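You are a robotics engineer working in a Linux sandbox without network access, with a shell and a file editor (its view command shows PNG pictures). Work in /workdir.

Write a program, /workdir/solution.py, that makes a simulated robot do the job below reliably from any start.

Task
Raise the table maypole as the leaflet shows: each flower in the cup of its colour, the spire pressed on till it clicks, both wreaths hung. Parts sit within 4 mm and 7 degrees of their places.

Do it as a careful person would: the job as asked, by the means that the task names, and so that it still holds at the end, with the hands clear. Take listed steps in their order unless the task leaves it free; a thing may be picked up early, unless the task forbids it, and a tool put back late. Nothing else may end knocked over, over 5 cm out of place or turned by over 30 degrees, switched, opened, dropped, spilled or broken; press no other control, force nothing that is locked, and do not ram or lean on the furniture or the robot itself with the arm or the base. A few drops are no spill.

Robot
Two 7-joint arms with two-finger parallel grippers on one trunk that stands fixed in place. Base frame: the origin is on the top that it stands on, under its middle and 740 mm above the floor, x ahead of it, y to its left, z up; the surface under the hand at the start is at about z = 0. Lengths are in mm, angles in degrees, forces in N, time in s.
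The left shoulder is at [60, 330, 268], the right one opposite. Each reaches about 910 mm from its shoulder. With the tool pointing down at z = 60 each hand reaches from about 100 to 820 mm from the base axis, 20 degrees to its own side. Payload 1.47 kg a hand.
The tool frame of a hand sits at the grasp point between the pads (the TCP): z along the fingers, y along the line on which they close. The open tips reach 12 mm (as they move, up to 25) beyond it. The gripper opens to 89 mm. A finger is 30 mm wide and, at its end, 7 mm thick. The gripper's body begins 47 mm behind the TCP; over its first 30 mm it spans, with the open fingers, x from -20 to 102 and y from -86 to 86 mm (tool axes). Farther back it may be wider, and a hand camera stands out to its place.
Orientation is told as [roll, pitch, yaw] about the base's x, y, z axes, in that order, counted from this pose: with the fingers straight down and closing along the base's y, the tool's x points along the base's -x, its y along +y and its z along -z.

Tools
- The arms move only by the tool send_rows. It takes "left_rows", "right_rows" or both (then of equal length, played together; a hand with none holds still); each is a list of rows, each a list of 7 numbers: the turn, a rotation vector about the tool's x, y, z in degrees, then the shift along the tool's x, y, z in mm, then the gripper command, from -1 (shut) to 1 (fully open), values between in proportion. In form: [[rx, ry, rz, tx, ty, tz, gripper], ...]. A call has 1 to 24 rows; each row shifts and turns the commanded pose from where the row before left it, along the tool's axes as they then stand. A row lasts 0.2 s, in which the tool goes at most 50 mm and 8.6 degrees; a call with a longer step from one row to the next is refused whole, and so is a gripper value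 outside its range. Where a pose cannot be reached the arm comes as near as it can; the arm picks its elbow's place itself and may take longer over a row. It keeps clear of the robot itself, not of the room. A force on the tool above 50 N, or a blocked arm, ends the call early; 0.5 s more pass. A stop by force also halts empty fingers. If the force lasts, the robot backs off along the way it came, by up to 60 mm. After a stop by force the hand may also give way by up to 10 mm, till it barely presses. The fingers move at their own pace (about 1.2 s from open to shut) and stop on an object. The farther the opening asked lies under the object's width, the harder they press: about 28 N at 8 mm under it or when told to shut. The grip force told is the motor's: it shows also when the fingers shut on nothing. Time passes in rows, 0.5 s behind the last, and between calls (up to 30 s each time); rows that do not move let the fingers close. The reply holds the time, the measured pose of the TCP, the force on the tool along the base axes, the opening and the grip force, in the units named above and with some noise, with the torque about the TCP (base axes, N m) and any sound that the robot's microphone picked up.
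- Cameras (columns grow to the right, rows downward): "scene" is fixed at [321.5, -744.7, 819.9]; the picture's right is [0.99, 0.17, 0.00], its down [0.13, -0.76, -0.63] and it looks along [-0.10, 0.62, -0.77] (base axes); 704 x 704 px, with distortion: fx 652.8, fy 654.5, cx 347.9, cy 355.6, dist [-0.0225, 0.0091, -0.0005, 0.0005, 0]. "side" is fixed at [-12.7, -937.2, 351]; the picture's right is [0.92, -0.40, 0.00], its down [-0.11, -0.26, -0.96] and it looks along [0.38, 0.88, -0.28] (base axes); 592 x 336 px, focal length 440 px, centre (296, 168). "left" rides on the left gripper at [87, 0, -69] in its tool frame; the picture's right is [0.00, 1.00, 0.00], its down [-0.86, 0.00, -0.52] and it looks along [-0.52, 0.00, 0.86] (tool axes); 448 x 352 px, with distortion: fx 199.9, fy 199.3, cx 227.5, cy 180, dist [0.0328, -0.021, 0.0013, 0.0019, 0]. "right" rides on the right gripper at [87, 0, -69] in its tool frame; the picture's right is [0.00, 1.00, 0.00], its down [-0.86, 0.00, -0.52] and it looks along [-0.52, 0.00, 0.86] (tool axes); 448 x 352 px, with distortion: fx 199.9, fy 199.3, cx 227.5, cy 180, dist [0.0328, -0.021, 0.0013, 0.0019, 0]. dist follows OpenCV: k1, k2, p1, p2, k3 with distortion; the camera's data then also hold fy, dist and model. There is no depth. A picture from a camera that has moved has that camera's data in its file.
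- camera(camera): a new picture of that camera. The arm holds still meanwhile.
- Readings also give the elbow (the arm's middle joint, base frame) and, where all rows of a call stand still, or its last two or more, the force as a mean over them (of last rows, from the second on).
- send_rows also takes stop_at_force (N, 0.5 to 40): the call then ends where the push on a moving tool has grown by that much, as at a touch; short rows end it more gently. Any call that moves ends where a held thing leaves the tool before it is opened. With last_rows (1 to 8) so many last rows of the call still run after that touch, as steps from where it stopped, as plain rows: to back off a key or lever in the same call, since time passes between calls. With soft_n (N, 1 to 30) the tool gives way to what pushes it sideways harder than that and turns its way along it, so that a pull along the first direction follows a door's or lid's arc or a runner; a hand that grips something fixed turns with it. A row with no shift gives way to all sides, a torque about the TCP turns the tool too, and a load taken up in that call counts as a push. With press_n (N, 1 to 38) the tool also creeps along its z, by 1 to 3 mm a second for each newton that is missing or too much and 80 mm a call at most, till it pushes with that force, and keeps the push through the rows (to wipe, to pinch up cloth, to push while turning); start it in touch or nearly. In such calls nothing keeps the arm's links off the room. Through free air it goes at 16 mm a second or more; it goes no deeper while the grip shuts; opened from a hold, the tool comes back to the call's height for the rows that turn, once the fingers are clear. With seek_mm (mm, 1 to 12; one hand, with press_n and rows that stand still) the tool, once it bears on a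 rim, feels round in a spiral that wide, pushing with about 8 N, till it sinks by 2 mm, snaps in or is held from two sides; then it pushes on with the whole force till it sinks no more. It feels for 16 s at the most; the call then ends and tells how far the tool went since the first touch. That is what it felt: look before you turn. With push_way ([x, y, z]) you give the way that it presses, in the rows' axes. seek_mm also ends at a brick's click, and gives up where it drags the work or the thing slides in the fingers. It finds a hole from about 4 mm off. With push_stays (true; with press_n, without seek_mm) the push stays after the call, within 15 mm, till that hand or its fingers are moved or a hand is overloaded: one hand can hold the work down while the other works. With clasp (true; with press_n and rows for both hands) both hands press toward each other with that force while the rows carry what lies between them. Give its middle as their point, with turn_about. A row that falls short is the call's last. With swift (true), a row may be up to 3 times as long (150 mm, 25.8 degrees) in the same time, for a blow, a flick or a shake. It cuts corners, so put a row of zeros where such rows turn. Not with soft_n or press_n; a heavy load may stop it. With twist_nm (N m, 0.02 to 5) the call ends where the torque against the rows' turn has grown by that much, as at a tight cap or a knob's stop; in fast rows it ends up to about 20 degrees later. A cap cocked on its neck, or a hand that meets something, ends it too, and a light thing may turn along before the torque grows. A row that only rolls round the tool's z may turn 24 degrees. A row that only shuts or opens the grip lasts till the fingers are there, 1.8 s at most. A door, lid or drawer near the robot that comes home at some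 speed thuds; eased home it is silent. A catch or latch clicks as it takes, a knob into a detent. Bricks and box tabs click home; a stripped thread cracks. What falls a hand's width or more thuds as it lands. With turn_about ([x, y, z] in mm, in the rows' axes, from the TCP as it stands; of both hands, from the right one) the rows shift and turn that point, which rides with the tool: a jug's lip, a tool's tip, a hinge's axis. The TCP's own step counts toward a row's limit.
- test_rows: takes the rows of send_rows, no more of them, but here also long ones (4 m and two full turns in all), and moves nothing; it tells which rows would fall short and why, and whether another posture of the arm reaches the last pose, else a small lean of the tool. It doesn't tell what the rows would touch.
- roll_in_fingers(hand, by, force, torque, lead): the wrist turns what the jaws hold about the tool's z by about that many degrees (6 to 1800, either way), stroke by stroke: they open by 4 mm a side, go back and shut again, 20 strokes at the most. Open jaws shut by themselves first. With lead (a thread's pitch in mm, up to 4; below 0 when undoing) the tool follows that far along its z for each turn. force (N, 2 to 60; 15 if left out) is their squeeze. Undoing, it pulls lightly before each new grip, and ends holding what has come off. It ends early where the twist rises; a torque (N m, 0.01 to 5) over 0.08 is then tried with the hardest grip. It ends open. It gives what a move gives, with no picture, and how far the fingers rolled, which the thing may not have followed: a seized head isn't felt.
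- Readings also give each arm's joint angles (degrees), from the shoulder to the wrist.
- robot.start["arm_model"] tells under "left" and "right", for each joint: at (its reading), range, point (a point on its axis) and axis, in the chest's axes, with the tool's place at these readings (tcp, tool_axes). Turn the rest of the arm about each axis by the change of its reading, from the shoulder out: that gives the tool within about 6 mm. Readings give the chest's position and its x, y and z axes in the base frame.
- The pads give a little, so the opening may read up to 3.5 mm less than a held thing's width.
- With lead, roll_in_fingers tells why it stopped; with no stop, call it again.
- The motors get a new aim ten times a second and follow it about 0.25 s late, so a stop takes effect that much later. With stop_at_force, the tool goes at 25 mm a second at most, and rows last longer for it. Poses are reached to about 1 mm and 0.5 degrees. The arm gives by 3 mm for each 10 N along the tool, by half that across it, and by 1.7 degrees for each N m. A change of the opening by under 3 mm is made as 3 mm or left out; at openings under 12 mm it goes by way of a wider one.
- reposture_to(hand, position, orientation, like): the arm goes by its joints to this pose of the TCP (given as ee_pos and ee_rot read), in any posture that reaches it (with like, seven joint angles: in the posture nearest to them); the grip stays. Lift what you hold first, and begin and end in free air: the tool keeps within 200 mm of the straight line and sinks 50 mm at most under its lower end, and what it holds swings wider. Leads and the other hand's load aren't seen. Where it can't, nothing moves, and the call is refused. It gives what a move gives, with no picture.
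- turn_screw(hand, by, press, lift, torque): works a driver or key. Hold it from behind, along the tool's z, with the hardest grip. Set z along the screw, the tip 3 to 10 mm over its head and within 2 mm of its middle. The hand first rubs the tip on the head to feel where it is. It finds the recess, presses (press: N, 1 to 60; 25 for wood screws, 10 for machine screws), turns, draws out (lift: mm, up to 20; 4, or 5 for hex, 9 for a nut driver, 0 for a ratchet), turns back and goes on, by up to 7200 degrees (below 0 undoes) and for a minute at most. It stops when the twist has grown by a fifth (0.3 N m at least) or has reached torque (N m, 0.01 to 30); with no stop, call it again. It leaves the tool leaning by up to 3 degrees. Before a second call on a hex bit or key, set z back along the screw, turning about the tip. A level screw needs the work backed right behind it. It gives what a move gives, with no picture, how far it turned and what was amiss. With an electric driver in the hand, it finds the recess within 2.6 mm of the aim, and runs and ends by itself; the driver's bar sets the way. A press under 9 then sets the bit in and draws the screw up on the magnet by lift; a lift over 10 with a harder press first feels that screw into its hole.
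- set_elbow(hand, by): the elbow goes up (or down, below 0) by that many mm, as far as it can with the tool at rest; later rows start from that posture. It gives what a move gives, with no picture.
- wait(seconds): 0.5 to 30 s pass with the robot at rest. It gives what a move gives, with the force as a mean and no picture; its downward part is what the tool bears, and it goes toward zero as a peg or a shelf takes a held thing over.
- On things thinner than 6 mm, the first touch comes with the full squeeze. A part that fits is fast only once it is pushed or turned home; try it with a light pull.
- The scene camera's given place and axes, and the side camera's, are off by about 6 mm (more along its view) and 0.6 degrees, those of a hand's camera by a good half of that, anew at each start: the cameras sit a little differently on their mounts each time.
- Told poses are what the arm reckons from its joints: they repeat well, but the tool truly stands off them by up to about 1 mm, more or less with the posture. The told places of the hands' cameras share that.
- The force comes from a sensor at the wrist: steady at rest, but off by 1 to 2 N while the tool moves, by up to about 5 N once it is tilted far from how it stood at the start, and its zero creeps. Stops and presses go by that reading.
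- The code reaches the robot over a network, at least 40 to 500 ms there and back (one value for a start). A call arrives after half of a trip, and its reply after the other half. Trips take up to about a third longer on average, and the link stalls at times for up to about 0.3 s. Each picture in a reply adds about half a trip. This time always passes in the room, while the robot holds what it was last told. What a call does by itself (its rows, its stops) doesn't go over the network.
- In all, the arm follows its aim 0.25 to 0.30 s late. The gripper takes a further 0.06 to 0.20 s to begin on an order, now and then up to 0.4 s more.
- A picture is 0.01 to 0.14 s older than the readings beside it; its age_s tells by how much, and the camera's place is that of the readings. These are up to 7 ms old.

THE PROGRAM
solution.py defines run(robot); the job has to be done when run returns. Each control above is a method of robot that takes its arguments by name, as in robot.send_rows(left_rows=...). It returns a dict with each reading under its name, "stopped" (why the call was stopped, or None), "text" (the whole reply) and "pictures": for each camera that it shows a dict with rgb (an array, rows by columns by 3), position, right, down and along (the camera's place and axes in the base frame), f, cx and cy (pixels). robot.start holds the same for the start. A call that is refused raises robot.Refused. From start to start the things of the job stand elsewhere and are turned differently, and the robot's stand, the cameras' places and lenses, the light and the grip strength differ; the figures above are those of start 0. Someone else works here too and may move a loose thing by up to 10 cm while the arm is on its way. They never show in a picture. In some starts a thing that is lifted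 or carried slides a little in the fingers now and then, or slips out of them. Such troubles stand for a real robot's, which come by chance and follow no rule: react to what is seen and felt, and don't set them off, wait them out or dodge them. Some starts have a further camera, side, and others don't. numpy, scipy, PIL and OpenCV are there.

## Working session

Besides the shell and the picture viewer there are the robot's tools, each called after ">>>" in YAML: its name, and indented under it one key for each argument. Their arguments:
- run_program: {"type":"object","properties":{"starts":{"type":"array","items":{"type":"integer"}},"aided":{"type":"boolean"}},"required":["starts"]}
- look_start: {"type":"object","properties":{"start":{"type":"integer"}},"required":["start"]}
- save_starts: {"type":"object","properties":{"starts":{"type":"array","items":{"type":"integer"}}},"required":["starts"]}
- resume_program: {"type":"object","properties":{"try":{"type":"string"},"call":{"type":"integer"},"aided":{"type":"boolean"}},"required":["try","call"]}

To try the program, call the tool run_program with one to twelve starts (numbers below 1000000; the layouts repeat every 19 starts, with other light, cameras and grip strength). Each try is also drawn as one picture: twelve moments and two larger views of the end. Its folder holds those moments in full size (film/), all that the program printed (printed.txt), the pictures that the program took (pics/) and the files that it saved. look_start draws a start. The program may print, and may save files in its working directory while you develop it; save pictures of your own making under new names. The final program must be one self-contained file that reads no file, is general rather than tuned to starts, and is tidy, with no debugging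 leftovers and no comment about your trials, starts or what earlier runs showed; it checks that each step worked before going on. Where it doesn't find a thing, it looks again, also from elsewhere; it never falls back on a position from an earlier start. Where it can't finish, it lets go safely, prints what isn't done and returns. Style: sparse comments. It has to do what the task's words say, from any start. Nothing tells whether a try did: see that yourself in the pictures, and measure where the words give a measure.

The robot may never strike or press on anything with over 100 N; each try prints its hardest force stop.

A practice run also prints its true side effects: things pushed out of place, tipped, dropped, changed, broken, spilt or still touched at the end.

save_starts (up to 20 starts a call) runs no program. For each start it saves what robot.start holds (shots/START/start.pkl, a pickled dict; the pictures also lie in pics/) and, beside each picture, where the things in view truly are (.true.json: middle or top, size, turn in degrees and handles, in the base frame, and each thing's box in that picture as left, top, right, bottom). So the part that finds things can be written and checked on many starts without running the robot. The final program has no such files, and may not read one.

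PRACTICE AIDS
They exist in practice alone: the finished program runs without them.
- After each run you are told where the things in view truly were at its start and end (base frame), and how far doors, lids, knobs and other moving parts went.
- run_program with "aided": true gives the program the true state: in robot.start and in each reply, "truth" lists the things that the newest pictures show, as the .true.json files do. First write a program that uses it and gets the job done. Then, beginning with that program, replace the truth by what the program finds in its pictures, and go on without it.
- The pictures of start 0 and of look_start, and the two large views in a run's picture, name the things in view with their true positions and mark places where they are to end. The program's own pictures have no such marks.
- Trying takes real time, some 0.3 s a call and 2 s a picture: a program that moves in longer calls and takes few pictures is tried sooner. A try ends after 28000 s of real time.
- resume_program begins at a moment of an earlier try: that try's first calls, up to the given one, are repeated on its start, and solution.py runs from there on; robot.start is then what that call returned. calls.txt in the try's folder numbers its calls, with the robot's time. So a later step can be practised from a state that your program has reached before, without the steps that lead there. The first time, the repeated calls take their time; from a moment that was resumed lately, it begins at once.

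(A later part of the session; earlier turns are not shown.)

```bash
cd /workdir && cat src/95_log.py src/97_fault.py && sed -n 300,420p runs/024_start39/log.txt | cut -c1-230
```

```text
import pickle, time, traceback
np.set_printoptions(precision=1, suppress=True, linewidth=200)
LOG, SNAPS, TRUTH, STATE = open('log.txt', 'w'), [], [], {}
CENTRE = {Flower: (0, 0, 23), Mast: (0, 0, 102.5), Crossbar: (0, 0, -9.5), Spire: (0, 0, 41), Wreath: (0, 0, 0), Foot: (0, 0, 21.5)}
def log(*a):
    print('%5.0f %4.0f #%d' % (STATE.get('t', 0), time.process_time(), STATE.get('n', 0)), *a, file=LOG, flush=True)
def err(p):
    if p.pose is None or type(p) not in CENTRE: return ''
    c = put(p.pose, CENTRE[type(p)]); w = p.name.split()
    ts = [t for t in TRUTH if all(k in t['name'] for k in w) and 'board' not in t['name'] and 'centre' in t]
    if not ts: return '%s@%s' % (p.name, c)
    t = min(ts, key=lambda t: np.linalg.norm(c - t['centre']))
    return '%s@%s err%s tilt %.1f/%s yaw %.0f/%s' % (p.name, np.round(c), c - t['centre'], angle(p.pose[:3, 2], Z), t.get('tilt'), heading(p.pose[:3, 0]), t.get('yaw'))
def hook(cls, name, after):
    f = getattr(cls, name)
    def g(self, *a, **k):
        try: r = f(self, *a, **k)
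        except Trouble as e:
            if not hasattr(e, 'told'): log('TROUBLE in', name, e); e.told = 1
            raise
        after(self, r, *a, **k); return r
    setattr(cls, name, g)
class Tap:
    def __init__(s, r): s.r = r; s.start = r.start; s.Refused = r.Refused
    def __getattr__(s, n):
        def f(**k):
            STATE['n'] = STATE.get('n', 0) + 1
            d = getattr(s.r, n)(**k)
            if 'time' in d: STATE['t'] = d['time']
            if n == 'camera':
                TRUTH[:] = d.get('truth', []); STATE['pic'] = d['pictures'][k['camera']]
            if d.get('heard'): log('   heard', d['heard'])
            if d.get('stopped') and 'stop_at_force' not in k or 'left the' in str(d.get('stopped')): log('   stopped', n, d['stopped'])
            if n == 'reposture_to': log('   reposture', k['hand'])
            return d
        return f
def snapped(s, v, arm):
    v.index = len(SNAPS); g = s.rig
    SNAPS.append(dict(side=arm.side, pic=STATE['pic'], joints=(g.left.joints, g.right.joints), poses=(g.left.pose, g.right.pose), widths=(g.left.width, g.right.width),
                      lens=(g.left.lens, g.right.lens), things=[(t.pose, getattr(t, 'seated', None), getattr(t, 'in_hand', None)) for t in s.furniture + s.parts], truth=list(TRUTH)))
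ids = lambda vs: [v.index for v in vs]
hook(Scene, 'snap', snapped)
hook(Scene, 'look', lambda s, r, arm, eyes, target, *a, **k: r or log('   no look', arm.side, len(eyes), np.mean(np.atleast_2d(target), axis=0)))
hook(Scene, 'calibrate', lambda s, r, arm: log('calib', arm.side, ids(r), arm.lens[:3, 3], turn_of(arm.lens), err(s.foot)))
_rec = recognise
def recognise(thing, views, *a):
    g = _rec(thing, views, *a); STATE['g'] = g; return g
hook(Scene, 'find', lambda s, r, t, vs, *a, **k: log('find', t.name, r, ids(vs)[-4:], STATE['g'] and '%.2f %.2f' % (STATE['g'].merit, STATE['g'].match), err(t) or t.pose is not None and (t.pose[:2, 3], round(heading(t.pose[:3, 0])))))
hook(Scene, 'refit', lambda s, r, arm, vs, *p: [log('  refit', ids(vs), '%.2f/%d' % (g.match, g.total), err(t), np.array(apart(g.first, g.pose))) for t, g in r.items()])
hook(Job, 'plan_grip', lambda s, r, arm, p, *a: log('grip', arm.side, r and (round(r[1].cost), r[1].width, r[1].opening, tool_vector(r[1].pose), put(inv(r[1].pose), p.middle()))))
hook(Job, 'approach', lambda s, r, arm, p, *a: arm.barred and log('  barred', len(arm.barred)))
hook(Job, 'grasp', lambda s, r, arm, p, *a: log('took', r, p.name, arm.width, arm.joints))
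hook(Job, 'push_home', lambda s, r, arm, st, *a: log('  push', r, tool_vector(st[-1]), arm.pose[:3, 3] - st[-1][:3, 3]))
def off(p, site=None):
    site = p.site() if site is None else site
    M = inv(site) @ p.pose @ inv(p.seat(site)); return M[:3, 3], turn_of(M)
hook(Job, 'measure', lambda s, r, arm, *a: log('  miss', r, *off(arm.load)))
hook(Scene, 'regain', lambda s, r, arm, vs, p: log('  regain', (inv(arm.pose) @ p.pose - p.in_hand)[:3, 3], apart(arm.pose @ p.in_hand, p.pose)[1]))
hook(Scene, 'review', lambda s, r: log('REVIEW', *['%s%s%.0f' % (p.name[:3], np.round(off(p, p.true_site())[0]).astype(int), p.miss(p.true_site())[1]) for p in s.parts if p.seated]))
hook(Job, 'confirm', lambda s, r, arm, p: log('DONE', p.name, *off(p)))
hook(Job, 'straighten', lambda s, r, arm: log('  straighten'))
hook(Job, 'true_up', lambda s, r, p: log('TRUED', p.name))
hook(Arm, 'creep', lambda s, r, goal, *a: log('   creep', r, s.pose[:3, 3] - goal[:3, 3]))
hook(Job, 'lay_aside', lambda s, r, arm: log('LAID ASIDE', arm.pose[:3, 3]))
hook(Arm, 'retrace', lambda s, r, *a: log('   retrace', s.side, r))
hook(Arm, 'press', lambda s, r, way, force, **k: log('   press', force, k, s.pose[:3, 3]))
for n in ('work',): hook(Job, n, lambda *a, **k: None)
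_run = run
def run(robot):
    try: _run(Tap(robot))
    except Exception: log(traceback.format_exc()); raise
    finally: pickle.dump(SNAPS, open('snaps.pkl', 'wb'))


ATTEMPTS = 24
_grasp, DROPPED = Job.grasp, set()
def push_foot(self, arm, d):
    sc = self.scene; c = sc.foot.pose[:3, 3]; sc.park(arm); arm.grip(0)
    way = X * (1 if c[0] < 335 else -1); far = d.uniform(35, 60); side = d.uniform(-15, 15) * Y
    opts = []
    for yaw in range(0, 360, 30):
        for lean in (0, 15, 30):
            T = frame(c - 104 * way + side + (0, 0, 33)) @ turn(np.cross(way, Z), lean) @ looking_down((0, 0, 0), yaw)
            if hand_gap([T, frame(-10 * way) @ T], 0, sc.solids())[0] > 2: opts.append((lean, shift(z=60) @ T, [T, frame((far + 10) * way) @ T]))
    i = arm.travel(opts, sc.solids(), rounds=4)
    log('FAULT push foot', i, way, far)
    if i is not None:
        arm.move(opts[i][2][0], size=10.0); arm.move(opts[i][2][1], size=4.0); arm.move(frame(-15 * way) @ arm.aim, frame(-25 * way + 90 * Z) @ arm.aim, size=15.0)
        real = sc.foot.pose; sc.put_at(sc.foot, frame(far * way) @ real); sc.park(arm); sc.put_at(sc.foot, real)
def faulty(self, arm, part, onward=None):
    ok = _grasp(self, arm, part, onward)
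    if 'dice' not in STATE: STATE['dice'] = np.random.default_rng(int(abs(self.rig.robot.start['left_ee_pos'][0]) * 10))
    d = STATE['dice']
    if not ok or onward != self.seat_options: return ok
    if isinstance(part, Flower) and part.name not in DROPPED and d.random() < 0.45:
        DROPPED.add(part.name)
        for _ in range(8):
            goal = frame(put(turn(Z, d.uniform(0, 360)), (d.uniform(10, 60), 0, d.uniform(0, 60)))) @ arm.aim @ turn(Y, d.uniform(-25, 25))
            if arm.travel([(0, goal, [])], self.scene.solids(), rounds=1) is not None: break
        log('FAULT drop', part.name, arm.pose[:3, 3])
        arm.grip(part.width + 25, rows=3)
        arm.grip(0)
    if 'when' not in STATE: STATE['when'] = d.choice(['purple flower', 'mast', 'crossbar', 'spire', 'wreath'])
    if part.name == STATE['when']:
        STATE['when'] = None
        push_foot(self, self.rig.other(arm), d)
    return ok
Job.grasp = faulty
 1681  234 #999   refit [202, 203, 204, 205] 0.88/383 pink flower@[ 379. -184.   45.] err[ 0.7 -0.6  0.5] tilt 0.2/0 yaw 169/-11.0 [0.7 0.5]
 1681  234 #999 REVIEW whi[0 0 0]1 blu[0 0 1]4 yel[0 0 0]1 red[ 0 -1  1]1 pur[0 0 1]1 ora[0 0 0]0 pin[0 0 0]1
 1695  237 #1008 find mast True [206, 207, 208] 0.56 0.81 mast@[ 176. -467.   25.] err[-0.2  0.6 -0.3] tilt 90.1/90 yaw -1/-180.0
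 1695  241 #1009 grip right (117, 16.0, np.float64(30.0), array([ 175.7, -537.7,   42.9,   35.1,   -0.1,   89.9]), array([-53.2,  -0. ,  59.5]))
 1716  241 #1016    creep False [-0.2  0.1  0. ]
 1719  241 #1018 took True mast 16.0 [-55.2  -4.6 -15.9 146.2  10.3  71.5  13.3]
 1744  244 #1029   regain [-0.9 -0.1 -0.6] 0.7728649615952062
 1744  244 #1029   refit [212, 210, 211] 0.70/672 foot@[ 328. -212.   22.] err[-0.1 -1.6 -0.3] tilt 0.1/0 yaw 170/170.0 [0.5 0.3]
 1744  244 #1029   refit [212, 210, 211] 0.65/302 mast@[ 328. -212.  158.] err[ 0.8 -0.6  0.1] tilt 0.5/0 yaw -10/170.0 [0.7 0.2]
 1744  244 #1029   miss True [-0.   0.9 34.5] [0.4 0.1 0.4]
 1752  244 #1033    creep False [-0.  -0.3  0.2]
 1757  244 #1034   push True [ 345.8 -212.6  193.7    4.    55.3   -4.2] [ 0.4  0.3 -0.1]
 1757  245 #1036   refit [214, 213] 0.63/353 foot@[ 328. -211.   22.] err[-0.1 -1.3 -0.3] tilt 0.1/0 yaw 170/170.0 [0.3 0. ]
 1757  245 #1036   refit [214, 213] 0.49/205 mast@[ 333. -213.  124.] err[ 4.6 -1.5 -0.4] tilt 2.5/0 yaw -9/170.0 [8.5 2.5]
 1757  245 #1036   miss True [-9.2  1.   0.1] [0.3 2.5 1. ]
 1768  248 #1046   regain [2.  3.5 3.4] 3.198475920650355
 1768  248 #1046   refit [217, 215, 216] 0.69/706 foot@[ 328. -211.   22.] err[ 0.3 -0.7 -0.3] tilt 0.1/0 yaw 170/170.0 [0.8 0. ]
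 1768  248 #1046   refit [217, 215, 216] 0.60/268 mast@[ 327. -210.  160.] err[ 3.5 -0.5 -0.3] tilt 4.6/3 yaw -10/168.0 [5.4 1.9]
 1768  248 #1046   miss True [ 9.1 -1.2 36.4] [-0.7 -4.6 -0.5]
 1777  248 #1050    creep False [ 0.2  0.2 -0. ]
 1781  248 #1051   push True [ 340.6 -210.7  194.2    3.6   53.2   -4.7] [-0.1 -0.4  0.2]
 1781  249 #1053   refit [219, 218] 0.64/367 foot@[ 328. -211.   22.] err[-0.3 -1.3 -0.3] tilt 0.1/0 yaw 170/170.0 [0.9 0. ]
 1781  249 #1053   refit [219, 218] 0.56/197 mast@[ 324. -215.  123.] err[-0.6 -5.1 -1.4] tilt 3.7/2 yaw -10/169.0 [10.7  3.7]
 1781  249 #1053   miss True [-0.6 10.  -0.9] [3.2 1.8 0.2]
 1792  251 #1063   regain [ 0.8 11.4 -2.4] 3.429385467880679
 1792  252 #1063   refit [222, 220, 221] 0.72/690 foot@[ 328. -210.   22.] err[ 0.2 -0.5 -0.3] tilt 0.1/0 yaw 170/170.0 [1.  0.1]
 1792  252 #1063   refit [222, 220, 221] 0.57/313 mast@[ 328. -206.  161.] err[ 0.2  0.2 -0. ] tilt 3.2/3 yaw -10/168.0 [0.9 0.3]
 1792  252 #1063   miss True [  0.7 -10.3  37.4] [-3.3  0.1  0.2]
 1804  252 #1070    creep False [ 0.4 -0.1  0.3]
 1809  252 #1071   push True [ 345.8 -211.8  193.6    4.4   55.1   -5.3] [ 0.6 -0.4  0.1]
 1809  252 #1073   refit [224, 223] 0.64/355 foot@[ 328. -212.   22.] err[ 0.4 -2.1 -0.3] tilt 0.1/0 yaw 170/170.0 [1.6 0. ]
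 1809  252 #1073   refit [224, 223] 0.42/206 mast@[ 334. -214.  123.] err[ 6.  -2.8 -0.7] tilt 3.7/0 yaw -10/168.0 [12.8  3.8]
 1809  252 #1073   miss True [-12.    3.   -0.2] [1.2 3.5 0.2]
 1822  255 #1083   regain [5.5 7.1 8.3] 3.5936303615371883
 1822  255 #1083   refit [227, 225, 226] 0.65/715 foot@[ 328. -210.   22.] err[ 0.2 -0.5 -0.3] tilt 0.1/0 yaw 170/170.0 [1.6 0.1]
 1822  255 #1083   refit [227, 225, 226] 0.61/321 mast@[ 323. -208.  161.] err[ 1.1  0.6 -0.1] tilt 3.6/4 yaw -10/168.0 [2.  0.6]
 1822  255 #1083   miss True [11.5 -3.1 37.4] [-1.2 -3.4  0.4]
 1834  255 #1090    creep False [-0.6 -0.3  0.3]
 1839  255 #1091   push True [ 345.8 -212.1  193.4    5.    55.    -6. ] [ 0.2 -0.   0.3]
 1839  256 #1093   refit [229, 228] 0.64/326 foot@[ 328. -212.   22.] err[ 0.4 -1.5 -0.3] tilt 0.1/0 yaw 170/170.0 [1.1 0.2]
 1839  256 #1093   refit [229, 228] 0.54/201 mast@[ 327. -214.  124.] err[-1.4 -3.8  0.1] tilt 2.7/0 yaw -11/167.0 [8.5 2.5]
 1839  256 #1093   miss True [2.9 7.1 0.5] [ 2.5 -0.8 -0.7]
 1852  259 #1103   regain [-3.4  7.3 -2. ] 2.5075405236908233
 1852  260 #1103   refit [232, 230, 231] 0.71/665 foot@[ 328. -211.   22.] err[ 0.1 -1.3 -0.3] tilt 0.1/0 yaw 170/170.0 [0.4 0.2]
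 1852  260 #1103   refit [232, 230, 231] 0.62/309 mast@[ 330. -209.  159.] err[ 0.3 -0.3  0.2] tilt 2.2/2 yaw -10/168.0 [1.1 0.2]
 1852  260 #1103   miss True [-3.3 -5.9 35.5] [-2.1  0.8 -0.3]
 1861  260 #1107    creep False [-0.1 -0.1 -0.4]
 1866  260 #1108   push True [ 345.8 -212.8  193.9    4.5   55.    -5.2] [ 0.3 -0.2  0. ]
 1866  260 #1110   refit [234, 233] 0.62/356 foot@[ 328. -212.   22.] err[ 0.  -1.6 -0.3] tilt 0.1/0 yaw 170/170.0 [0.3 0.1]
 1866  260 #1110   refit [234, 233] 0.57/181 mast@[ 333. -211.  124.] err[ 4.6 -0.2  0. ] tilt 2.6/0 yaw -9/169.0 [9.1 2.8]
 1866  260 #1110   miss True [-8.9 -2.5  0.5] [-0.8  2.5  1.3]
 1878  263 #1120   regain [ 4.8 -1.4  6.9] 2.6341241358644596
 1878  264 #1120   refit [237, 235, 236] 0.68/694 foot@[ 328. -211.   22.] err[ 0.  -1.4 -0.3] tilt 0.1/0 yaw 170/170.0 [0.2 0.1]
 1878  264 #1120   refit [237, 235, 236] 0.59/342 mast@[ 324. -212.  160.] err[ 0.8 -0.1 -0.1] tilt 2.8/3 yaw -11/167.0 [0.6 0.4]
 1878  264 #1120   miss True [ 9.   2.7 36.4] [ 0.6 -2.7 -0.7]
 1888  264 #1125    creep False [0.1 0.2 0.1]
 1893  264 #1126   push True [ 345.5 -212.4  193.6    4.6   54.8   -5.4] [0.3 0.7 0.3]
 1893  264 #1128   refit [239, 238] 0.64/375 foot@[ 328. -212.   22.] err[-0.1 -2.2 -0.3] tilt 0.1/0 yaw 170/170.0 [0.8 0. ]
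 1893  264 #1128   refit [239, 238] 0.60/191 mast@[ 330. -216.  123.] err[ 2.3 -5.6 -0.8] tilt 3.5/0 yaw -10/168.0 [11.1  3.3]
 1893  264 #1128   miss True [-6.1  8.4 -0.3] [ 3.   1.8 -0.1]
 1896  264 #1129 TROUBLE in work the mast would not go in
 1905  264 #1132    reposture left
 1922  265 #1138 LAID ASIDE [319.5 127.2  78.3]
 1946  269 #1152   refit [240, 241, 242, 243] 0.74/1383 foot@[ 328. -211.   22.] err[ 0.1 -1.1 -0.3] tilt 0.1/0 yaw 170/170.0 [1.1 0.2]
 1946  269 #1152   refit [240, 241, 242, 243] 0.93/394 white flower@[ 339. -154.   45.] err[ 0.7 -1.1  0.5] tilt 0.7/0 yaw -10/-130.0 [1.1 0.7]
 1946  269 #1152   refit [240, 241, 242, 243] 0.84/384 blue flower@[ 290. -167.   45.] err[ 0.8 -0.4  0.8] tilt 0.8/0 yaw 106/167.0 [1.2 0.7]
 1946  269 #1152   refit [240, 241, 242, 243] 0.90/390 yellow flower@[ 270. -214.   45.] err[ 1.  -0.2  0.6] tilt 0.8/0 yaw -131/-70.0 [0.7 1.3]
 1946  269 #1152   refit [240, 241, 242, 243] 0.91/392 red flower@[ 294. -258.   45.] err[ 0.3 -0.5  0.8] tilt 0.4/0 yaw 171/-69.0 [1.7 0.4]
 1946  269 #1152   refit [240, 241, 242, 243] 0.89/396 purple flower@[ 344. -267.   45.] err[ 0.8 -0.8  1. ] tilt 0.6/0 yaw -131/169.0 [1.3 0.5]
 1946  269 #1152   refit [240, 241, 242, 243] 0.89/370 orange flower@[ 381. -234.   45.] err[ 0.1 -1.1  0.6] tilt 0.5/0 yaw 49/110.0 [0.6 0.9]
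 1946  269 #1152   refit [240, 241, 242, 243] 0.88/386 pink flower@[ 379. -184.   45.] err[ 0.8 -0.9  0.6] tilt 1.1/0 yaw 169/-11.0 [0.5 1. ]
 1946  269 #1152 REVIEW whi[0 0 0]1 blu[0 0 1]4 yel[0 1 0]1 red[0 0 1]1 pur[0 0 1]1 ora[0 0 0]1 pin[0 1 0]1
 1968  271 #1163 find mast True [244, 245, 246] 0.53 0.81 mast@[327.  29.  17.] err[ 1.4 -1.5 -0.1] tilt 89.9/90 yaw -177/3.0
 1968  275 #1172 grip left (67, 16.0, np.float64(30.0), array([327.4,  28.8,  37.8,  -4.9,  -0.2,  92.6]), array([ 4.9,  0. , 21.4]))
 1980  275 #1175   barred 1
 1988  275 #1179    creep False [-0.1  0.1 -0.3]
 1991  275 #1181 took True mast 15.6 [  0.3  -2.5  47.2 145.2   9.1  33.1 -47.4]
 1991  276 #1209 TROUBLE in work the mast would not go in
 2014  277 #1215 LAID ASIDE [391.5 116.2  84.9]
 2035  281 #1229   refit [248, 249, 250, 251] 0.73/1415 foot@[ 328. -211.   22.] err[ 0.1 -1.  -0.3] tilt 0.1/0 yaw 170/170.0 [0.1 0.1]
 2035  281 #1229   refit [248, 249, 250, 251] 0.95/382 white flower@[ 339. -154.   44.] err[ 0.8 -1.   0.5] tilt 0.5/0 yaw -10/-130.0 [0.4 0.5]
 2035  281 #1229   refit [248, 249, 250, 251] 0.87/378 blue flower@[ 290. -167.   45.] err[ 0.9 -0.3  0.5] tilt 0.3/0 yaw 107/167.0 [0.4 0.6]
 2035  281 #1229   refit [248, 249, 250, 251] 0.88/383 yellow flower@[ 270. -214.   44.] err[ 1.2 -0.1  0.4] tilt 0.2/0 yaw -130/-70.0 [0.4 0.8]
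 2035  281 #1229   refit [248, 249, 250, 251] 0.93/395 red flower@[ 295. -258.   45.] err[ 0.5 -0.6  0.8] tilt 0.7/0 yaw 171/-69.0 [0.8 0.3]
 2035  281 #1229   refit [248, 249, 250, 251] 0.87/380 purple flower@[ 344. -267.   45.] err[ 0.8 -0.8  0.9] tilt 0.4/0 yaw -131/169.0 [0.6 0.5]
 2035  281 #1229   refit [248, 249, 250, 251] 0.85/387 orange flower@[ 381. -234.   45.] err[ 0.1 -1.2  0.6] tilt 0.7/0 yaw 50/110.0 [0.7 0.3]
 2035  281 #1229   refit [248, 249, 250, 251] 0.90/382 pink flower@[ 379. -184.   44.] err[ 0.7 -0.8  0.5] tilt 0.6/0 yaw 170/-11.0 [0.8 1.2]
 2035  281 #1229 REVIEW whi[0 0 0]0 blu[0 0 0]3 yel[0 0 0]0 red[-1  0  1]1 pur[0 0 1]1 ora[0 1 0]1 pin[1 1 0]1
 2044  281 #1232    reposture right
 2057  283 #1242 find mast True [252, 253, 254] 0.54 0.78 mast@[393. 113.  17.] err[ 1.1 -1.3  0. ] tilt 90.0/90 yaw -177/3.0
 2057  287 #1249 grip left (102, 16.0, np.float64(30.0), array([393.1, 112. ,  37.9,  -5. ,  -0.2,  92.8]), array([ 4.9,  0. , 21.4]))
 2069  287 #1252   barred 1
 2077  287 #1256    creep False [0.1 0.5 0. ]
 2081  287 #1258 took True mast 15.6 [ 12.4  -2.2  19.4 145.4   8.9  34.2 -62.7]
 2081  288 #1286 TROUBLE in work the mast would not go in
 2103  289 #1292 LAID ASIDE [354.8 196.2  90.2]
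 2122  292 #1306   refit [256, 257, 258, 259] 0.72/1326 foot@[ 328. -211.   22.] err[-0.1 -0.9 -0.2] tilt 0.1/0 yaw 170/170.0 [0.3 0. ]
 2122  292 #1306   refit [256, 257, 258, 259] 0.90/390 white flower@[ 339. -154.   45.] err[ 0.5 -0.7  0.6] tilt 0.2/0 yaw -10/-130.0 [0.6 0.3]
 2122  292 #1306   refit [256, 257, 258, 259] 0.90/382 blue flower@[ 290. -167.   45.] err[ 0.8 -0.2  0.7] tilt 0.7/0 yaw 107/167.0 [0.6 0.4]
 2122  292 #1306   refit [256, 257, 258, 259] 0.86/392 yellow flower@[ 270. -214.   45.] err[1.1 0.1 0.6] tilt 0.3/0 yaw -131/-70.0 [0.6 0.6]
 2122  292 #1306   refit [256, 257, 258, 259] 0.89/376 red flower@[ 294. -257.   45.] err[ 0.2 -0.4  0.7] tilt 0.7/0 yaw 170/-69.0 [0.7 0.3]
 2122  292 #1306   refit [256, 257, 258, 259] 0.85/363 purple flower@[ 344. -267.   45.] err[ 0.6 -0.5  0.9] tilt 0.3/0 yaw -132/169.0 [0.8 1. ]
 2122  292 #1306   refit [256, 257, 258, 259] 0.85/348 orange flower@[ 381. -234.   44.] err[-0.1 -0.8  0.4] tilt 0.6/0 yaw 50/110.0 [0.4 0.5]
 2122  292 #1306   refit [256, 257, 258, 259] 0.84/367 pink flower@[ 379. -184.   45.] err[ 0.6 -0.6  0.7] tilt 0.5/0 yaw 169/-11.0 [0.7 1. ]
 2122  292 #1306 REVIEW whi[0 0 0]0 blu[0 0 0]3 yel[0 1 0]0 red[-1  0  0]1 pur[0 0 1]1 ora[0 0 0]1 pin[0 0 0]1
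 2142  295 #1318 find mast True [260, 261, 262] 0.54 0.80 mast@[357. 192.  17.] err[ 1.9 -0.9  0.3] tilt 89.9/90 yaw -176/3.0
 2142  298 #1328 grip left (92, 16.0, np.float64(30.0), array([356.9, 192.5,  40. , -19.9,  -1.1,  93.1]), array([-0.4,  0. , 24. ]))
 2155  298 #1331   barred 1
 2167  298 #1338    creep False [ 0.6 -0.7 -0.7]
 2170  298 #1340 took True mast 16.0 [ 26.7 -17.4  -9.7 161.7  30.8  32.1 -95.5]
 2170  299 #1368 TROUBLE in work the mast would not go in
 2192  300 #1374 LAID ASIDE [356.3 166.5  84.2]
 2198  300 #1377    reposture left
 2219  303 #1390   refit [264, 265, 266, 267] 0.74/1384 foot@[ 328. -211.   22.] err[-0.  -0.9 -0.4] tilt 0.1/0 yaw 170/170.0 [0.2 0. ]
 2219  303 #1390   refit [264, 265, 266, 267] 0.92/387 white flower@[ 339. -154.   44.] err[ 0.6 -0.8  0.4] tilt 0.3/0 yaw -10/-130.0 [0.4 0.1]
 2219  303 #1390   refit [264, 265, 266, 267] 0.84/382 blue flower@[ 290. -167.   45.] err[ 0.7 -0.1  0.6] tilt 0.3/0 yaw 106/167.0 [0.4 0.8]
 2219  303 #1390   refit [264, 265, 266, 267] 0.89/389 yellow flower@[ 270. -214.   44.] err[0.9 0.1 0.4] tilt 0.3/0 yaw -131/-70.0 [0.3 0.7]
 2219  303 #1390   refit [264, 265, 266, 267] 0.92/391 red flower@[ 294. -257.   45.] err[ 0.2 -0.1  0.7] tilt 0.6/0 yaw 170/-69.0 [1.2 1.2]
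 2219  303 #1390   refit [264, 265, 266, 267] 0.92/394 purple flower@[ 344. -267.   45.] err[ 0.7 -0.6  0.9] tilt 0.1/0 yaw -131/169.0 [0.7 0.6]
 2219  303 #1390   refit [264, 265, 266, 267] 0.88/371 orange flower@[ 381. -234.   45.] err[-0.1 -0.9  0.5] tilt 0.3/0 yaw 50/110.0 [0.5 0.4]
 2219  303 #1390   refit [264, 265, 266, 267] 0.89/384 pink flower@[ 379. -184.   45.] err[ 0.7 -0.7  0.5] tilt 0.7/0 yaw 169/-11.0 [0.6 0.2]
```

```bash
cd /workdir && cat src/60_scene.py
```

```text
# ---------------------------------------------------------------- looking round

# Eye and target of the left hand's survey; the right hand's is its mirror image.
SURVEY = (((280, 420, 440), (330, 400, 0)), ((380, 300, 440), (470, 220, 0)), ((300, 140, 470), (520, -40, 50)),
          ((250, 240, 440), (200, 230, 0)), ((230, 90, 440), (90, 80, 0)))
# Bearing, distance and height of the eye from the foot, and the hand's yaw.
CALIBRATION = ((180, 70, 260, 0), (250, 70, 195, 70), (110, 70, 195, -70), (180, 130, 200, 0), (0, 30, 330, 0))
MOUNT_DOUBT = np.array([4, 4, 5, 0.4, 0.4, 0.4])
ARM_DOUBT = np.array([1.5, 1.5, 1.5, 0.15, 0.15, 0.15])


class Scene:
    """What is known of the table."""

    def __init__(self, rig):
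        self.rig, self.stand = rig, stand_shape()
        self.leaflet, self.foot, self.flower_board, self.pole_board = Leaflet(), Foot(), FlowerBoard(), PoleBoard()
        self.flowers = [Flower(self.foot, c) for c in COLOURS]
        self.mast = Mast(self.foot)
        self.bar, self.spire = Crossbar(self.mast), Spire(self.mast)
        self.wreaths = [Wreath(self.bar, -1), Wreath(self.bar, 1)]
        self.furniture = [self.leaflet, self.foot, self.flower_board, self.pole_board]
        self.stages = [self.flowers, [self.mast], [self.bar], [self.spire], self.wreaths]
        self.parts = sum(self.stages, [])

    def fixed(self, *but):
        return self.stand + [s for t in self.furniture if t not in but for s in t.solids()]

    def loose(self, *but):
        return [s for p in self.parts if p not in but and p.in_hand is None for s in p.solids()]

    def solids(self, *but):
        return self.fixed(*but) + self.loose(*but)

    def obstacles(self):
        """What the hands must keep off: also the room where things not yet found may stand."""
        if any(t.pose is None for t in self.furniture + self.parts):
            height = 280 if self.leaflet.pose is None else 70
            return self.solids() + [box(None, (150, TABLE[0][1]), TABLE[1], (0, height))]
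        return self.solids()

    def snap(self, arm):
        return View(self.rig.robot.camera(camera=arm.side)["pictures"][arm.side], arm)

    def look(self, arm, eyes, marks, yaws=range(0, 360, 30), spare=()):
        """A view of the marks from the best of the (cost, eye) that can be reached outside the spare room, or None."""
        solids, now = self.obstacles() + list(spare), tool_vector(arm.aim)
        arm.open_wide(solids)
        options = [(cost + c, T, []) for cost, eye in eyes for c, T in eye_poses(eye, np.atleast_2d(marks), yaws)]
        options.sort(key=lambda o: o[0] + 0.15 * np.linalg.norm(o[1][:3, 3] - now[:3])
                     + 0.3 * abs(wrap(tool_vector(o[1])[5] - now[5])))
        if options:
            gaps = hand_gap([T for _, T, _ in options], arm.width, solids + self.rig.other(arm).solids())
            options = [o for o, gap in zip(options, gaps) if gap > 18]
        for batch in (options[:16], options[16:136:4], options[136:400:8], options[18:400:10], options[400::20]):
            if arm.travel(batch, solids, rounds=2) is not None:
                return self.snap(arm)
        return None

    def look_at(self, arm, marks, count, far=175, rises=(50, 65), but=(), spare=()):
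        """Views of the marks from places well apart, where as few as may be are hidden."""
        target, views = marks.mean(axis=0), []
        screens = self.solids(*but) + self.rig.other(arm).solids()
        bearings = self.rig.dice.uniform(0, 20) + np.arange(0, 360, 20)
        rays = [put(turn(Z, a) @ turn(Y, -rise), X) for a in bearings for rise in rises]
        for back in (0, 80, 170):
            hidden = [np.mean(hits(target + (far + back) * ray, marks, screens).min(axis=1) < 0.97) for ray in rays]
            while len(views) < count:
                eyes = []
                for ray, share in zip(rays, hidden):
                    parallax = min([90 - abs(90 - angle(ray, v.pose[:3, 3] - target)) for v in views], default=90)
                    if parallax > 20 and share < 0.8:
                        eyes.append((200 * share + 2.5 * max(0, 55 - parallax), target + (far + back) * ray))
                view = self.look(arm, eyes, marks, spare=spare)
                if view is None:
                    break
                views.append(view)
            if len(views) >= min(count, 2):
                break
        return views

    def park(self, *arms):
        for arm in arms:
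            if not arm.park(self.obstacles()) and self.rig.other(arm).park(self.obstacles()):
                arm.park(self.obstacles())

    def survey(self, arm, jitter=0.0):
        self.park(self.rig.other(arm))
        views = []
        for eye, target in np.array(SURVEY) * (1, arm.sign, 1):
            eye, target = (p + self.rig.dice.normal(0, jitter, 3) * (1, 1, 0) for p in (eye, target))
            views.append(self.look(arm, [(0, eye), (30, eye + (70, 0, 0))], target))
        return [v for v in views if v]

    def calibrate(self, arm):
        """Finds how the camera sits on the hand, from views of the foot with the hand turned different ways."""
        self.park(self.rig.other(arm))
        target, views = put(self.foot.pose, (0, 0, 30)), []
        for extra in (35, -10, 80):
            for bearing, out, height, yaw in CALIBRATION:
                eye = target + put(turn(Z, bearing + arm.sign * extra), (out, 0, height))
                views.append(self.look(arm, [(0, eye)], target, yaw + arm.sign * extra + np.array([0, 15, -15])))
            views = [v for v in views if v]
            guess = Guess(self.foot.shape, self.foot.pose, (6, 6, 0.01, 0.01, 0.01, 3))
            lens, = fit([guess], views, self.solids(self.foot), [(views, MOUNT_DOUBT)], (9, 6, 4, 2, 1, 1))
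            if guess.match > 0.55 and len(views) >= 4:
                arm.lens, self.foot.pose = arm.lens @ lens, guess.pose
                return views
            self.find(self.foot, views, self.foot.middle())
        raise Trouble(f"the {arm.side} camera could not be calibrated")

    def find(self, thing, views, spot=None, radius=160.0, merit=0.22):
        """Looks for the thing in the views and tells whether it is there."""
        guess = recognise(thing, views, self.solids(thing), spot, radius) if views else None
        if guess is None or guess.merit < merit:
            return False
        self.put_at(thing, thing.orient(guess.pose, views, self.solids(thing)))
        return True

    def trace(self, thing, views, spot=None):
        """Like find, but a faint trace of the thing is looked at from near by."""
        guess = recognise(thing, views, self.solids(thing), spot, 220) if views else None
        if guess is None or guess.merit < 0.06:
            return False
        marks = thing.marks(guess.pose)
        if guess.merit < 0.3:
            arm = self.free_arms(marks[0])[0]
            self.park(self.rig.other(arm))
            views = self.look_at(arm, marks, 3, 190 + 0.25 * np.ptp(marks, axis=0).max(), but=[thing])
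        return self.find(thing, views, marks.mean(axis=0), 60, 0.25)

    def align(self, thing, views, doubt, reaches=(4, 2, 1, 1)):
        guess = Guess(thing.looks, thing.pose, doubt)
        fit([guess], views, self.solids(thing), reaches=reaches)
        thing.pose = guess.pose

    def put_at(self, thing, pose):
        """Notes a new pose; what is seated on the thing goes along."""
        for part in self.parts:
            if part.seated and part.base is thing:
                self.put_at(part, pose @ inv(thing.pose) @ part.pose)
        thing.pose = pose

    def explore(self):
        arms, views = (self.rig.right, self.rig.left), []
        for arm in arms:
            arm.move(shift(z=max(0, 335 - arm.aim[2, 3])) @ arm.aim)
        for jitter in (0, 50, 70):
            views += [v for arm in arms for v in self.survey(arm, jitter)]
            if all([self.find(thing, views, merit=0.15) for thing in self.furniture]):
                break
        else:
            raise Trouble("not found: " + ", ".join(t.name for t in self.furniture if t.pose is None))
        for arm in arms[::-1]:
            views += self.calibrate(arm)
        for thing in (self.leaflet, self.flower_board, self.pole_board):
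            self.align(thing, views, np.array(FLAT) * thing.doubt + 0.01, thing.reaches)
        for part, (_, T) in zip([self.mast, self.bar] + self.wreaths, self.pole_board.load):
            part.pose = self.pole_board.pose @ T
        for part in [self.spire] + self.flowers:
            self.find(part, views)
        for part in self.parts:
            if part.pose is None:
                with contextlib.suppress(Trouble):
                    self.hunt(part)

    def free_arms(self, point):
        """The hands that hold nothing, the better placed first."""
        arms = [arm for arm in (self.rig.left, self.rig.right) if arm.load is None]
        return sorted(arms, key=lambda arm: -arm.sign * (point[1] + 100))

    def hunt(self, thing, spot=None):
        """Looks for a thing that is not where it was: round the spot, then all over the table."""
        arms, views = self.free_arms(Y * 300 if spot is None else spot), []
        if thing is not self.foot:
            thing.pose = None
        if spot is not None:
            self.park(self.rig.other(arms[0]))
            views = self.look_at(arms[0], circle(90, 20, 8, spot[:2]), 3, 340, (60, 75))
            if self.trace(thing, views, spot):
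                return
        for jitter, arm in itertools.product((20, 70), arms):
            views += self.survey(arm, jitter)
            if self.trace(thing, views):
                return
        raise Trouble(f"the {thing.name} was not found")

    def inspect(self, arm, part):
        """Measures a loose part from near by, and sees whether the others are still where they were."""
        for _ in range(3):
            self.park(self.rig.other(arm))
            spot, marks = part.middle(), part.marks()
            views = self.look_at(arm, marks, 3, 160 + 0.25 * np.ptp(marks, axis=0).max(), but=[part])
            if len(views) < 2:
                return False
            if not self.find(part, views, spot, 40, 0.3):
                self.hunt(part, spot)
            elif np.linalg.norm(part.middle() - spot) < 40:
                break
        else:
            return False
        self.align(self.flower_board, views, (1.5, 1.5, 0.01, 0.01, 0.01, 0.4))
        for other in self.parts:
            if other is not part and not other.seated and other.pose is not None:
                guess = Guess(other.shape, other.pose, (2, 2, 1, 2, 2, 5))
                fit([guess], views, self.solids(other), reaches=(4, 2))
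                if guess.total > 60 and guess.match < 0.25:
                    self.find(other, views, other.middle(), 130, 0.3)
        return True

    def regain(self, arm, views, part):
        """Finds a held part that may have slid in the fingers."""
        pads, others, guesses = arm.pose @ shift(z=15), self.solids(part), []
        slack, pivot = [([v], ARM_DOUBT) for v in views if v.arm is not arm], put(inv(part.in_hand), (0, 0, 15))
        for swings in ((-16, -6, 6, 16), (-28, 28, -40, 40, -52, 52)):
            for x, z, swing in [(0, 0, 0)] + [(*p[:2], swing) for p in circle(7, 0, 4) for swing in swings]:
                slid = pads @ shift(x, 0, z) @ turn(Y, swing) @ inv(pads) @ part.pose
                guesses.append(Guess(part.shape, slid, (4, 1, 4, 2, 8, 2), pivot, arm.pose))
                fit(guesses[-1:], views, others, slack, (6, 4, 2, 1))
            if max(guess.match for guess in guesses) > 0.45:
                break
        best = max(guesses, key=lambda guess: guess.match)
        if best.match > max(0.35, guesses[0].match + 0.04):
            part.pose = best.pose
        elif guesses[0].match > 0.35:
            part.pose = guesses[0].pose
        part.pose = part.orient(part.pose, views, others)

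    def refit_pole(self, pole, views, others, slack):
        """Finds how the pole as a whole leans; the mast has some play in its socket."""
        for part in pole:
            part.settle()
        shape = [s for p in pole for s in placed(p.shape, inv(self.mast.pose) @ p.pose)]
        upright, fits = self.mast.site() @ self.mast.seat(self.mast.site()), []
        for start in [self.mast.pose, upright] + [upright @ turn(axis) for axis in circle(3, 0, 4)]:
            fits.append([Guess(shape, start, (0.5, 0.5, 0.2, 3, 3, 3), self.mast.pivot),
                         Guess(self.foot.shape, self.foot.pose, (2, 2, 0.2, 0.01, 0.01, 1.5))])
            fit(fits[-1], views, others, slack, (10, 6, 3, 1.5))
            if fits[0][0].match > 0.6:
                break
        support = np.array([whole.match * whole.total for whole, _ in fits])
        whole, foot = fits[support.argmax() if support.max() > 1.1 * support[0] + 10 else 0]
        if foot.match > 0.35:
            self.put_at(self.foot, foot.pose)
        if whole.match > 0.3:
            self.put_at(self.mast, whole.pose)

    def refit(self, arm, views, *parts):
        """Measures the foot, the pole as far as it stands and the parts, as this arm reckons; returns their guesses."""
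        slack = [([v], ARM_DOUBT) for v in views if v.arm is not arm]
        pole = [p for p in (self.mast, self.bar, self.spire) if p.seated]
        things = list(dict.fromkeys([self.foot, *pole, *parts]))
        others = self.solids(*things)
        if pole:
            self.refit_pole(pole, views, others + [s for p in parts if p not in pole for s in p.solids()], slack)
        guesses = {}
        for thing in things:
            if thing is self.foot:
                guesses[thing] = Guess(thing.shape, thing.pose, (2, 2, 0.2, 0.03, 0.03, 1.5))
            elif thing.seated:
                thing.settle()
                guesses[thing] = Guess(thing.shape, thing.pose, thing.play, thing.pivot)
            else:
                doubt = (2, 1, 3, 2, 4, 2) if slack else (1.5, 1, 0.1, 0.2, 0.2, 1)
                guesses[thing] = Guess(thing.shape, thing.pose, doubt, put(inv(thing.in_hand), (0, 0, 15)), arm.pose)
        fit(list(guesses.values()), views, others, slack, (6, 4, 2.5, 1.5, 1, 1))
        for thing, guess in guesses.items():
            if guess.match > 0.35:
                self.put_at(thing, guess.pose)
        return guesses

    def review(self):
        """Measures the maypole as far as it is built; what is not at its site no longer counts as seated."""
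        seated = [p for p in self.parts if p.seated]
        arm = self.free_arms(self.foot.middle())[0]
        for _ in range(3):
            self.park(self.rig.other(arm))
            marks = np.vstack([t.marks() for t in [self.foot] + seated])
            views = self.look_at(arm, marks, 4, 190 + 0.4 * np.ptp(marks[:, 2]), (30, 42, 55), [self.foot] + seated)
            guesses = self.refit(arm, views, *seated)
            if guesses[self.foot].match > 0.4:
                break
            self.hunt(self.foot, self.foot.middle())
        else:
            raise Trouble("the foot could not be measured")
        borne = {p.base for p in seated if guesses[p].total > 40 and guesses[p].match > 0.45}
        for part in seated:
            gone = guesses[part].total > 40 and guesses[part].match < 0.25 and part not in borne
            part.seated = part.base.seated and not gone and part.is_in()
```

```bash
cd /workdir && sed -n 420,470p runs/024_start39/log.txt | grep -v "flower@" | cut -c1-200; grep -n "foot@" runs/024_start39/log.txt | awk '{print $1,$3,$0}' | grep -o "^[0-9]*: .*foot@\[[^]]*\]" | awk '{k=$NF; print}' | sed -E 's/.*(#[0-9]+).*foot@(.*)/\1 \2/' | awk '{if ($4!=p) print; p=$4}' | head -40
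```

```text
 2219  303 #1390 REVIEW whi[0 0 0]0 blu[0 0 0]4 yel[0 0 0]1 red[ 0 -1  0]1 pur[0 0 1]1 ora[0 0 0]0 pin[0 0 0]1
 2237  306 #1402 find mast True [268, 269, 270] 0.55 0.81 mast@[359. 150.  17.] err[ 0.8 -1.7  0.1] tilt 89.9/90 yaw 3/-177.0
 2237  309 #1406 grip left (99, 16.0, np.float64(30.0), array([360.3, 127. ,  41.1, -19.9,  -1.2,  93.6]), array([-23.2,   0. ,  17.1]))
 2248  309 #1409   barred 1
 2259  309 #1415    creep False [-0.3  0.6 -0.1]
 2262  309 #1417 took True mast 16.0 [-11.3 -14.9  41.1 155.4  50.   35.1 -98.3]
 2276  312 #1426   regain [-1.1 -0.2 -0.4] 0.41055428079115963
 2276  312 #1426   refit [274, 272, 273] 0.67/834 foot@[ 328. -212.   22.] err[ 0.1 -1.5 -0.4] tilt 0.1/0 yaw 170/170.0 [0.7 0. ]
 2276  312 #1426   refit [274, 272, 273] 0.80/254 mast@[ 329. -211.  160.] err[ 0.6 -0.  -0.6] tilt 0.5/0 yaw 169/-10.0 [0.7 0.6]
 2276  312 #1426   miss True [ 0.4 -0.2 36.8] [ 0.1 -0.4 -0.5]
 2284  312 #1430    creep False [-0.3  0.1  0.4]
 2289  312 #1431   push True [ 304.8 -203.8   99.5  -22.   -66.7  -18.5] [ 0.4 -0.1 -0.4]
 2289  313 #1433   refit [276, 275] 0.60/472 foot@[ 329. -212.   22.] err[ 1.  -2.  -0.4] tilt 0.1/0 yaw 170/170.0 [1.  0.1]
 2289  313 #1433   refit [276, 275] 0.68/150 mast@[ 329. -212.  123.] err[ 1.2 -1.4 -1. ] tilt 0.4/0 yaw 169/-10.0 [0.9 0.7]
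 2289  313 #1433   miss True [-0.5 -0.4 -0.6] [-0.5  0.2 -0.2]
 2295  314 #1438   refit [277, 278] 0.63/532 foot@[ 329. -212.   22.] err[ 1.2 -1.9 -0.2] tilt 0.1/0 yaw 170/170.0 [0.1 0. ]
 2295  314 #1438   refit [277, 278] 0.65/247 mast@[ 329. -211.  124.] err[ 1.5 -1.3 -0.3] tilt 0.3/0 yaw 169/-10.0 [0.3 0.2]
 2295  314 #1438 DONE mast [-0.2 -0.  -0.1] [ 0.2  0.1 -0.2]
 2306  314 #1442    reposture left
 2323  316 #1452 find crossbar True [279, 280, 281] 0.63 0.90 crossbar@[ 245. -466.   44.] err[ 0.4 -0.6 -1. ] tilt 0.1/0 yaw -90/-90.0
 2323  318 #1459 grip right (60, 17.5, np.float64(31.5), array([ 245.3, -513.5,   80.6,   -0.1,    0.1,   89.8]), array([-48. ,  -2.7,  26.1]))
 2340  318 #1466    creep False [ 0.1 -0.1 -0.3]
 2344  318 #1468 took True crossbar 18.1 [-55.6 -36.9  12.  164.9   8.9  51.8  38.4]
 2366  322 #1479   regain [0.6 0.  4.3] 4.71933192642459
 2366  324 #1479   refit [285, 283, 284] 0.70/660 foot@[ 328. -211.   22.] err[-0.3 -0.9 -0.2] tilt 0.1/0 yaw 170/170.0 [0.6 0.1]
 2366  324 #1479   refit [285, 283, 284] 0.60/328 mast@[ 328. -211.  124.] err[-0.1 -0.6 -0.5] tilt 0.3/0 yaw 170/-10.0 [0.4 0.5]
 2366  324 #1479   refit [285, 283, 284] 0.89/705 crossbar@[ 327. -210.  221.] err[ 0.2 -0.5 -0. ] tilt 4.4/4 yaw 169/170.0 [0.4 0.3]
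 2366  324 #1479   miss True [-0.1  0.5 33.4] [-0.4 -4.4 -0.9]
 2377  324 #1483    creep False [-0.1 -0.2  0.1]
 2381  324 #1484   push True [ 278.6 -201.6  224.2   -1.3   -4.4   -9.6] [ 0.5  0.  -1.1]
 2381  326 #1486   refit [287, 286] 0.76/433 foot@[ 328. -211.   22.] err[ 0.1 -1.4 -0.2] tilt 0.1/0 yaw 170/170.0 [0. 0.]
 2381  326 #1486   refit [287, 286] 0.58/179 mast@[ 328. -211.  124.] err[-0.2 -1.2  0.8] tilt 0.1/0 yaw 170/-10.0 [0.2 0.2]
 2381  326 #1486   refit [287, 286] 0.82/421 crossbar@[ 329. -211.  187.] err[-0.4 -0.5 -0.5] tilt 0.2/0 yaw 170/171.0 [0.5 0.3]
 2381  326 #1486   miss True [-0.8 -0.8 -1.3] [-0.   0.1  0.3]
 2386  326 #1488    creep False [-0.4 -0.1 -0.2]
 2386  326 #1488   straighten
 2391  327 #1493   refit [288, 289] 0.72/412 foot@[ 328. -211.   22.] err[ 0.1 -0.9 -0. ] tilt 0.1/0 yaw 170/170.0 [0.3 0. ]
 2391  327 #1493   refit [288, 289] 0.59/180 mast@[ 328. -211.  124.] err[-0.4 -1.1 -0. ] tilt 0.1/0 yaw 170/-10.0 [0.2 0.2]
 2391  327 #1493   refit [288, 289] 0.80/532 crossbar@[ 328. -211.  187.] err[ 0.3 -0.7 -0.2] tilt 0.4/0 yaw 170/171.0 [1.3 0.6]
 2391  327 #1493 DONE crossbar [-0.8 -0.5 -1.1] [-0.4 -0.2  0.2]
 2398  327 #1496    reposture right
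 2411  328 #1505 find spire True [290, 291, 292] 0.68 0.84 spire@[255. 271.  18.] err[-0.2 -0.8  0.1] tilt 86.6/87 yaw 104/-160.0
 2411  329 #1507 grip left (160, 21.4, np.float64(35.4), array([ 282.4,  281.6,   41.6,   -9.4,   24.9, -159.3]), array([-16.1,   0. ,  34.5]))
 2420  329 #1510   barred 1
 2428  330 #1514    creep False [-0.2  0.6 -0.2]
 2432  330 #1516 took True spire 22.0 [  0.  -14.1   2.8 154.6  11.8  64.7  15.8]
 2433  330 #1517 FAULT push foot None [1. 0. 0.] 39.14619091095911
 2448  332 #1527   regain [0.4 0.7 0.6] 0.48096093793464945
 2448  334 #1527   refit [296, 294, 295] 0.58/389 foot@[ 328. -211.   22.] err[-0.2 -1.4 -0. ] tilt 0.1/0 yaw 170/170.0 [0.2 0. ]
 2448  334 #1527   refit [296, 294, 295] 0.56/204 mast@[ 328. -211.  124.] err[-0.  -0.9 -0.1] tilt 0.2/0 yaw 170/-10.0 [0.2 0.2]
#37 [ 319. -160.   21.]
#52 [ 321. -156.   21.]
#213 [ 328. -211.   22.]
#470 [ 328. -212.   22.]
#536 [ 328. -211.   22.]
#773 [ 329. -212.   22.]
#788 [ 329. -211.   22.]
#792 [ 329. -212.   22.]
#889 [ 327. -210.   22.]
#934 [ 328. -211.   21.]
#1029 [ 328. -212.   22.]
#1036 [ 328. -211.   22.]
#1063 [ 328. -210.   22.]
#1073 [ 328. -212.   22.]
#1083 [ 328. -210.   22.]
#1093 [ 328. -212.   22.]
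#1103 [ 328. -211.   22.]
#1110 [ 328. -212.   22.]
#1120 [ 328. -211.   22.]
#1128 [ 328. -212.   22.]
#1152 [ 328. -211.   22.]
#1426 [ 328. -212.   22.]
#1479 [ 328. -211.   22.]
#1611 [ 328. -212.   22.]
#1656 [ 328. -211.   22.]
```

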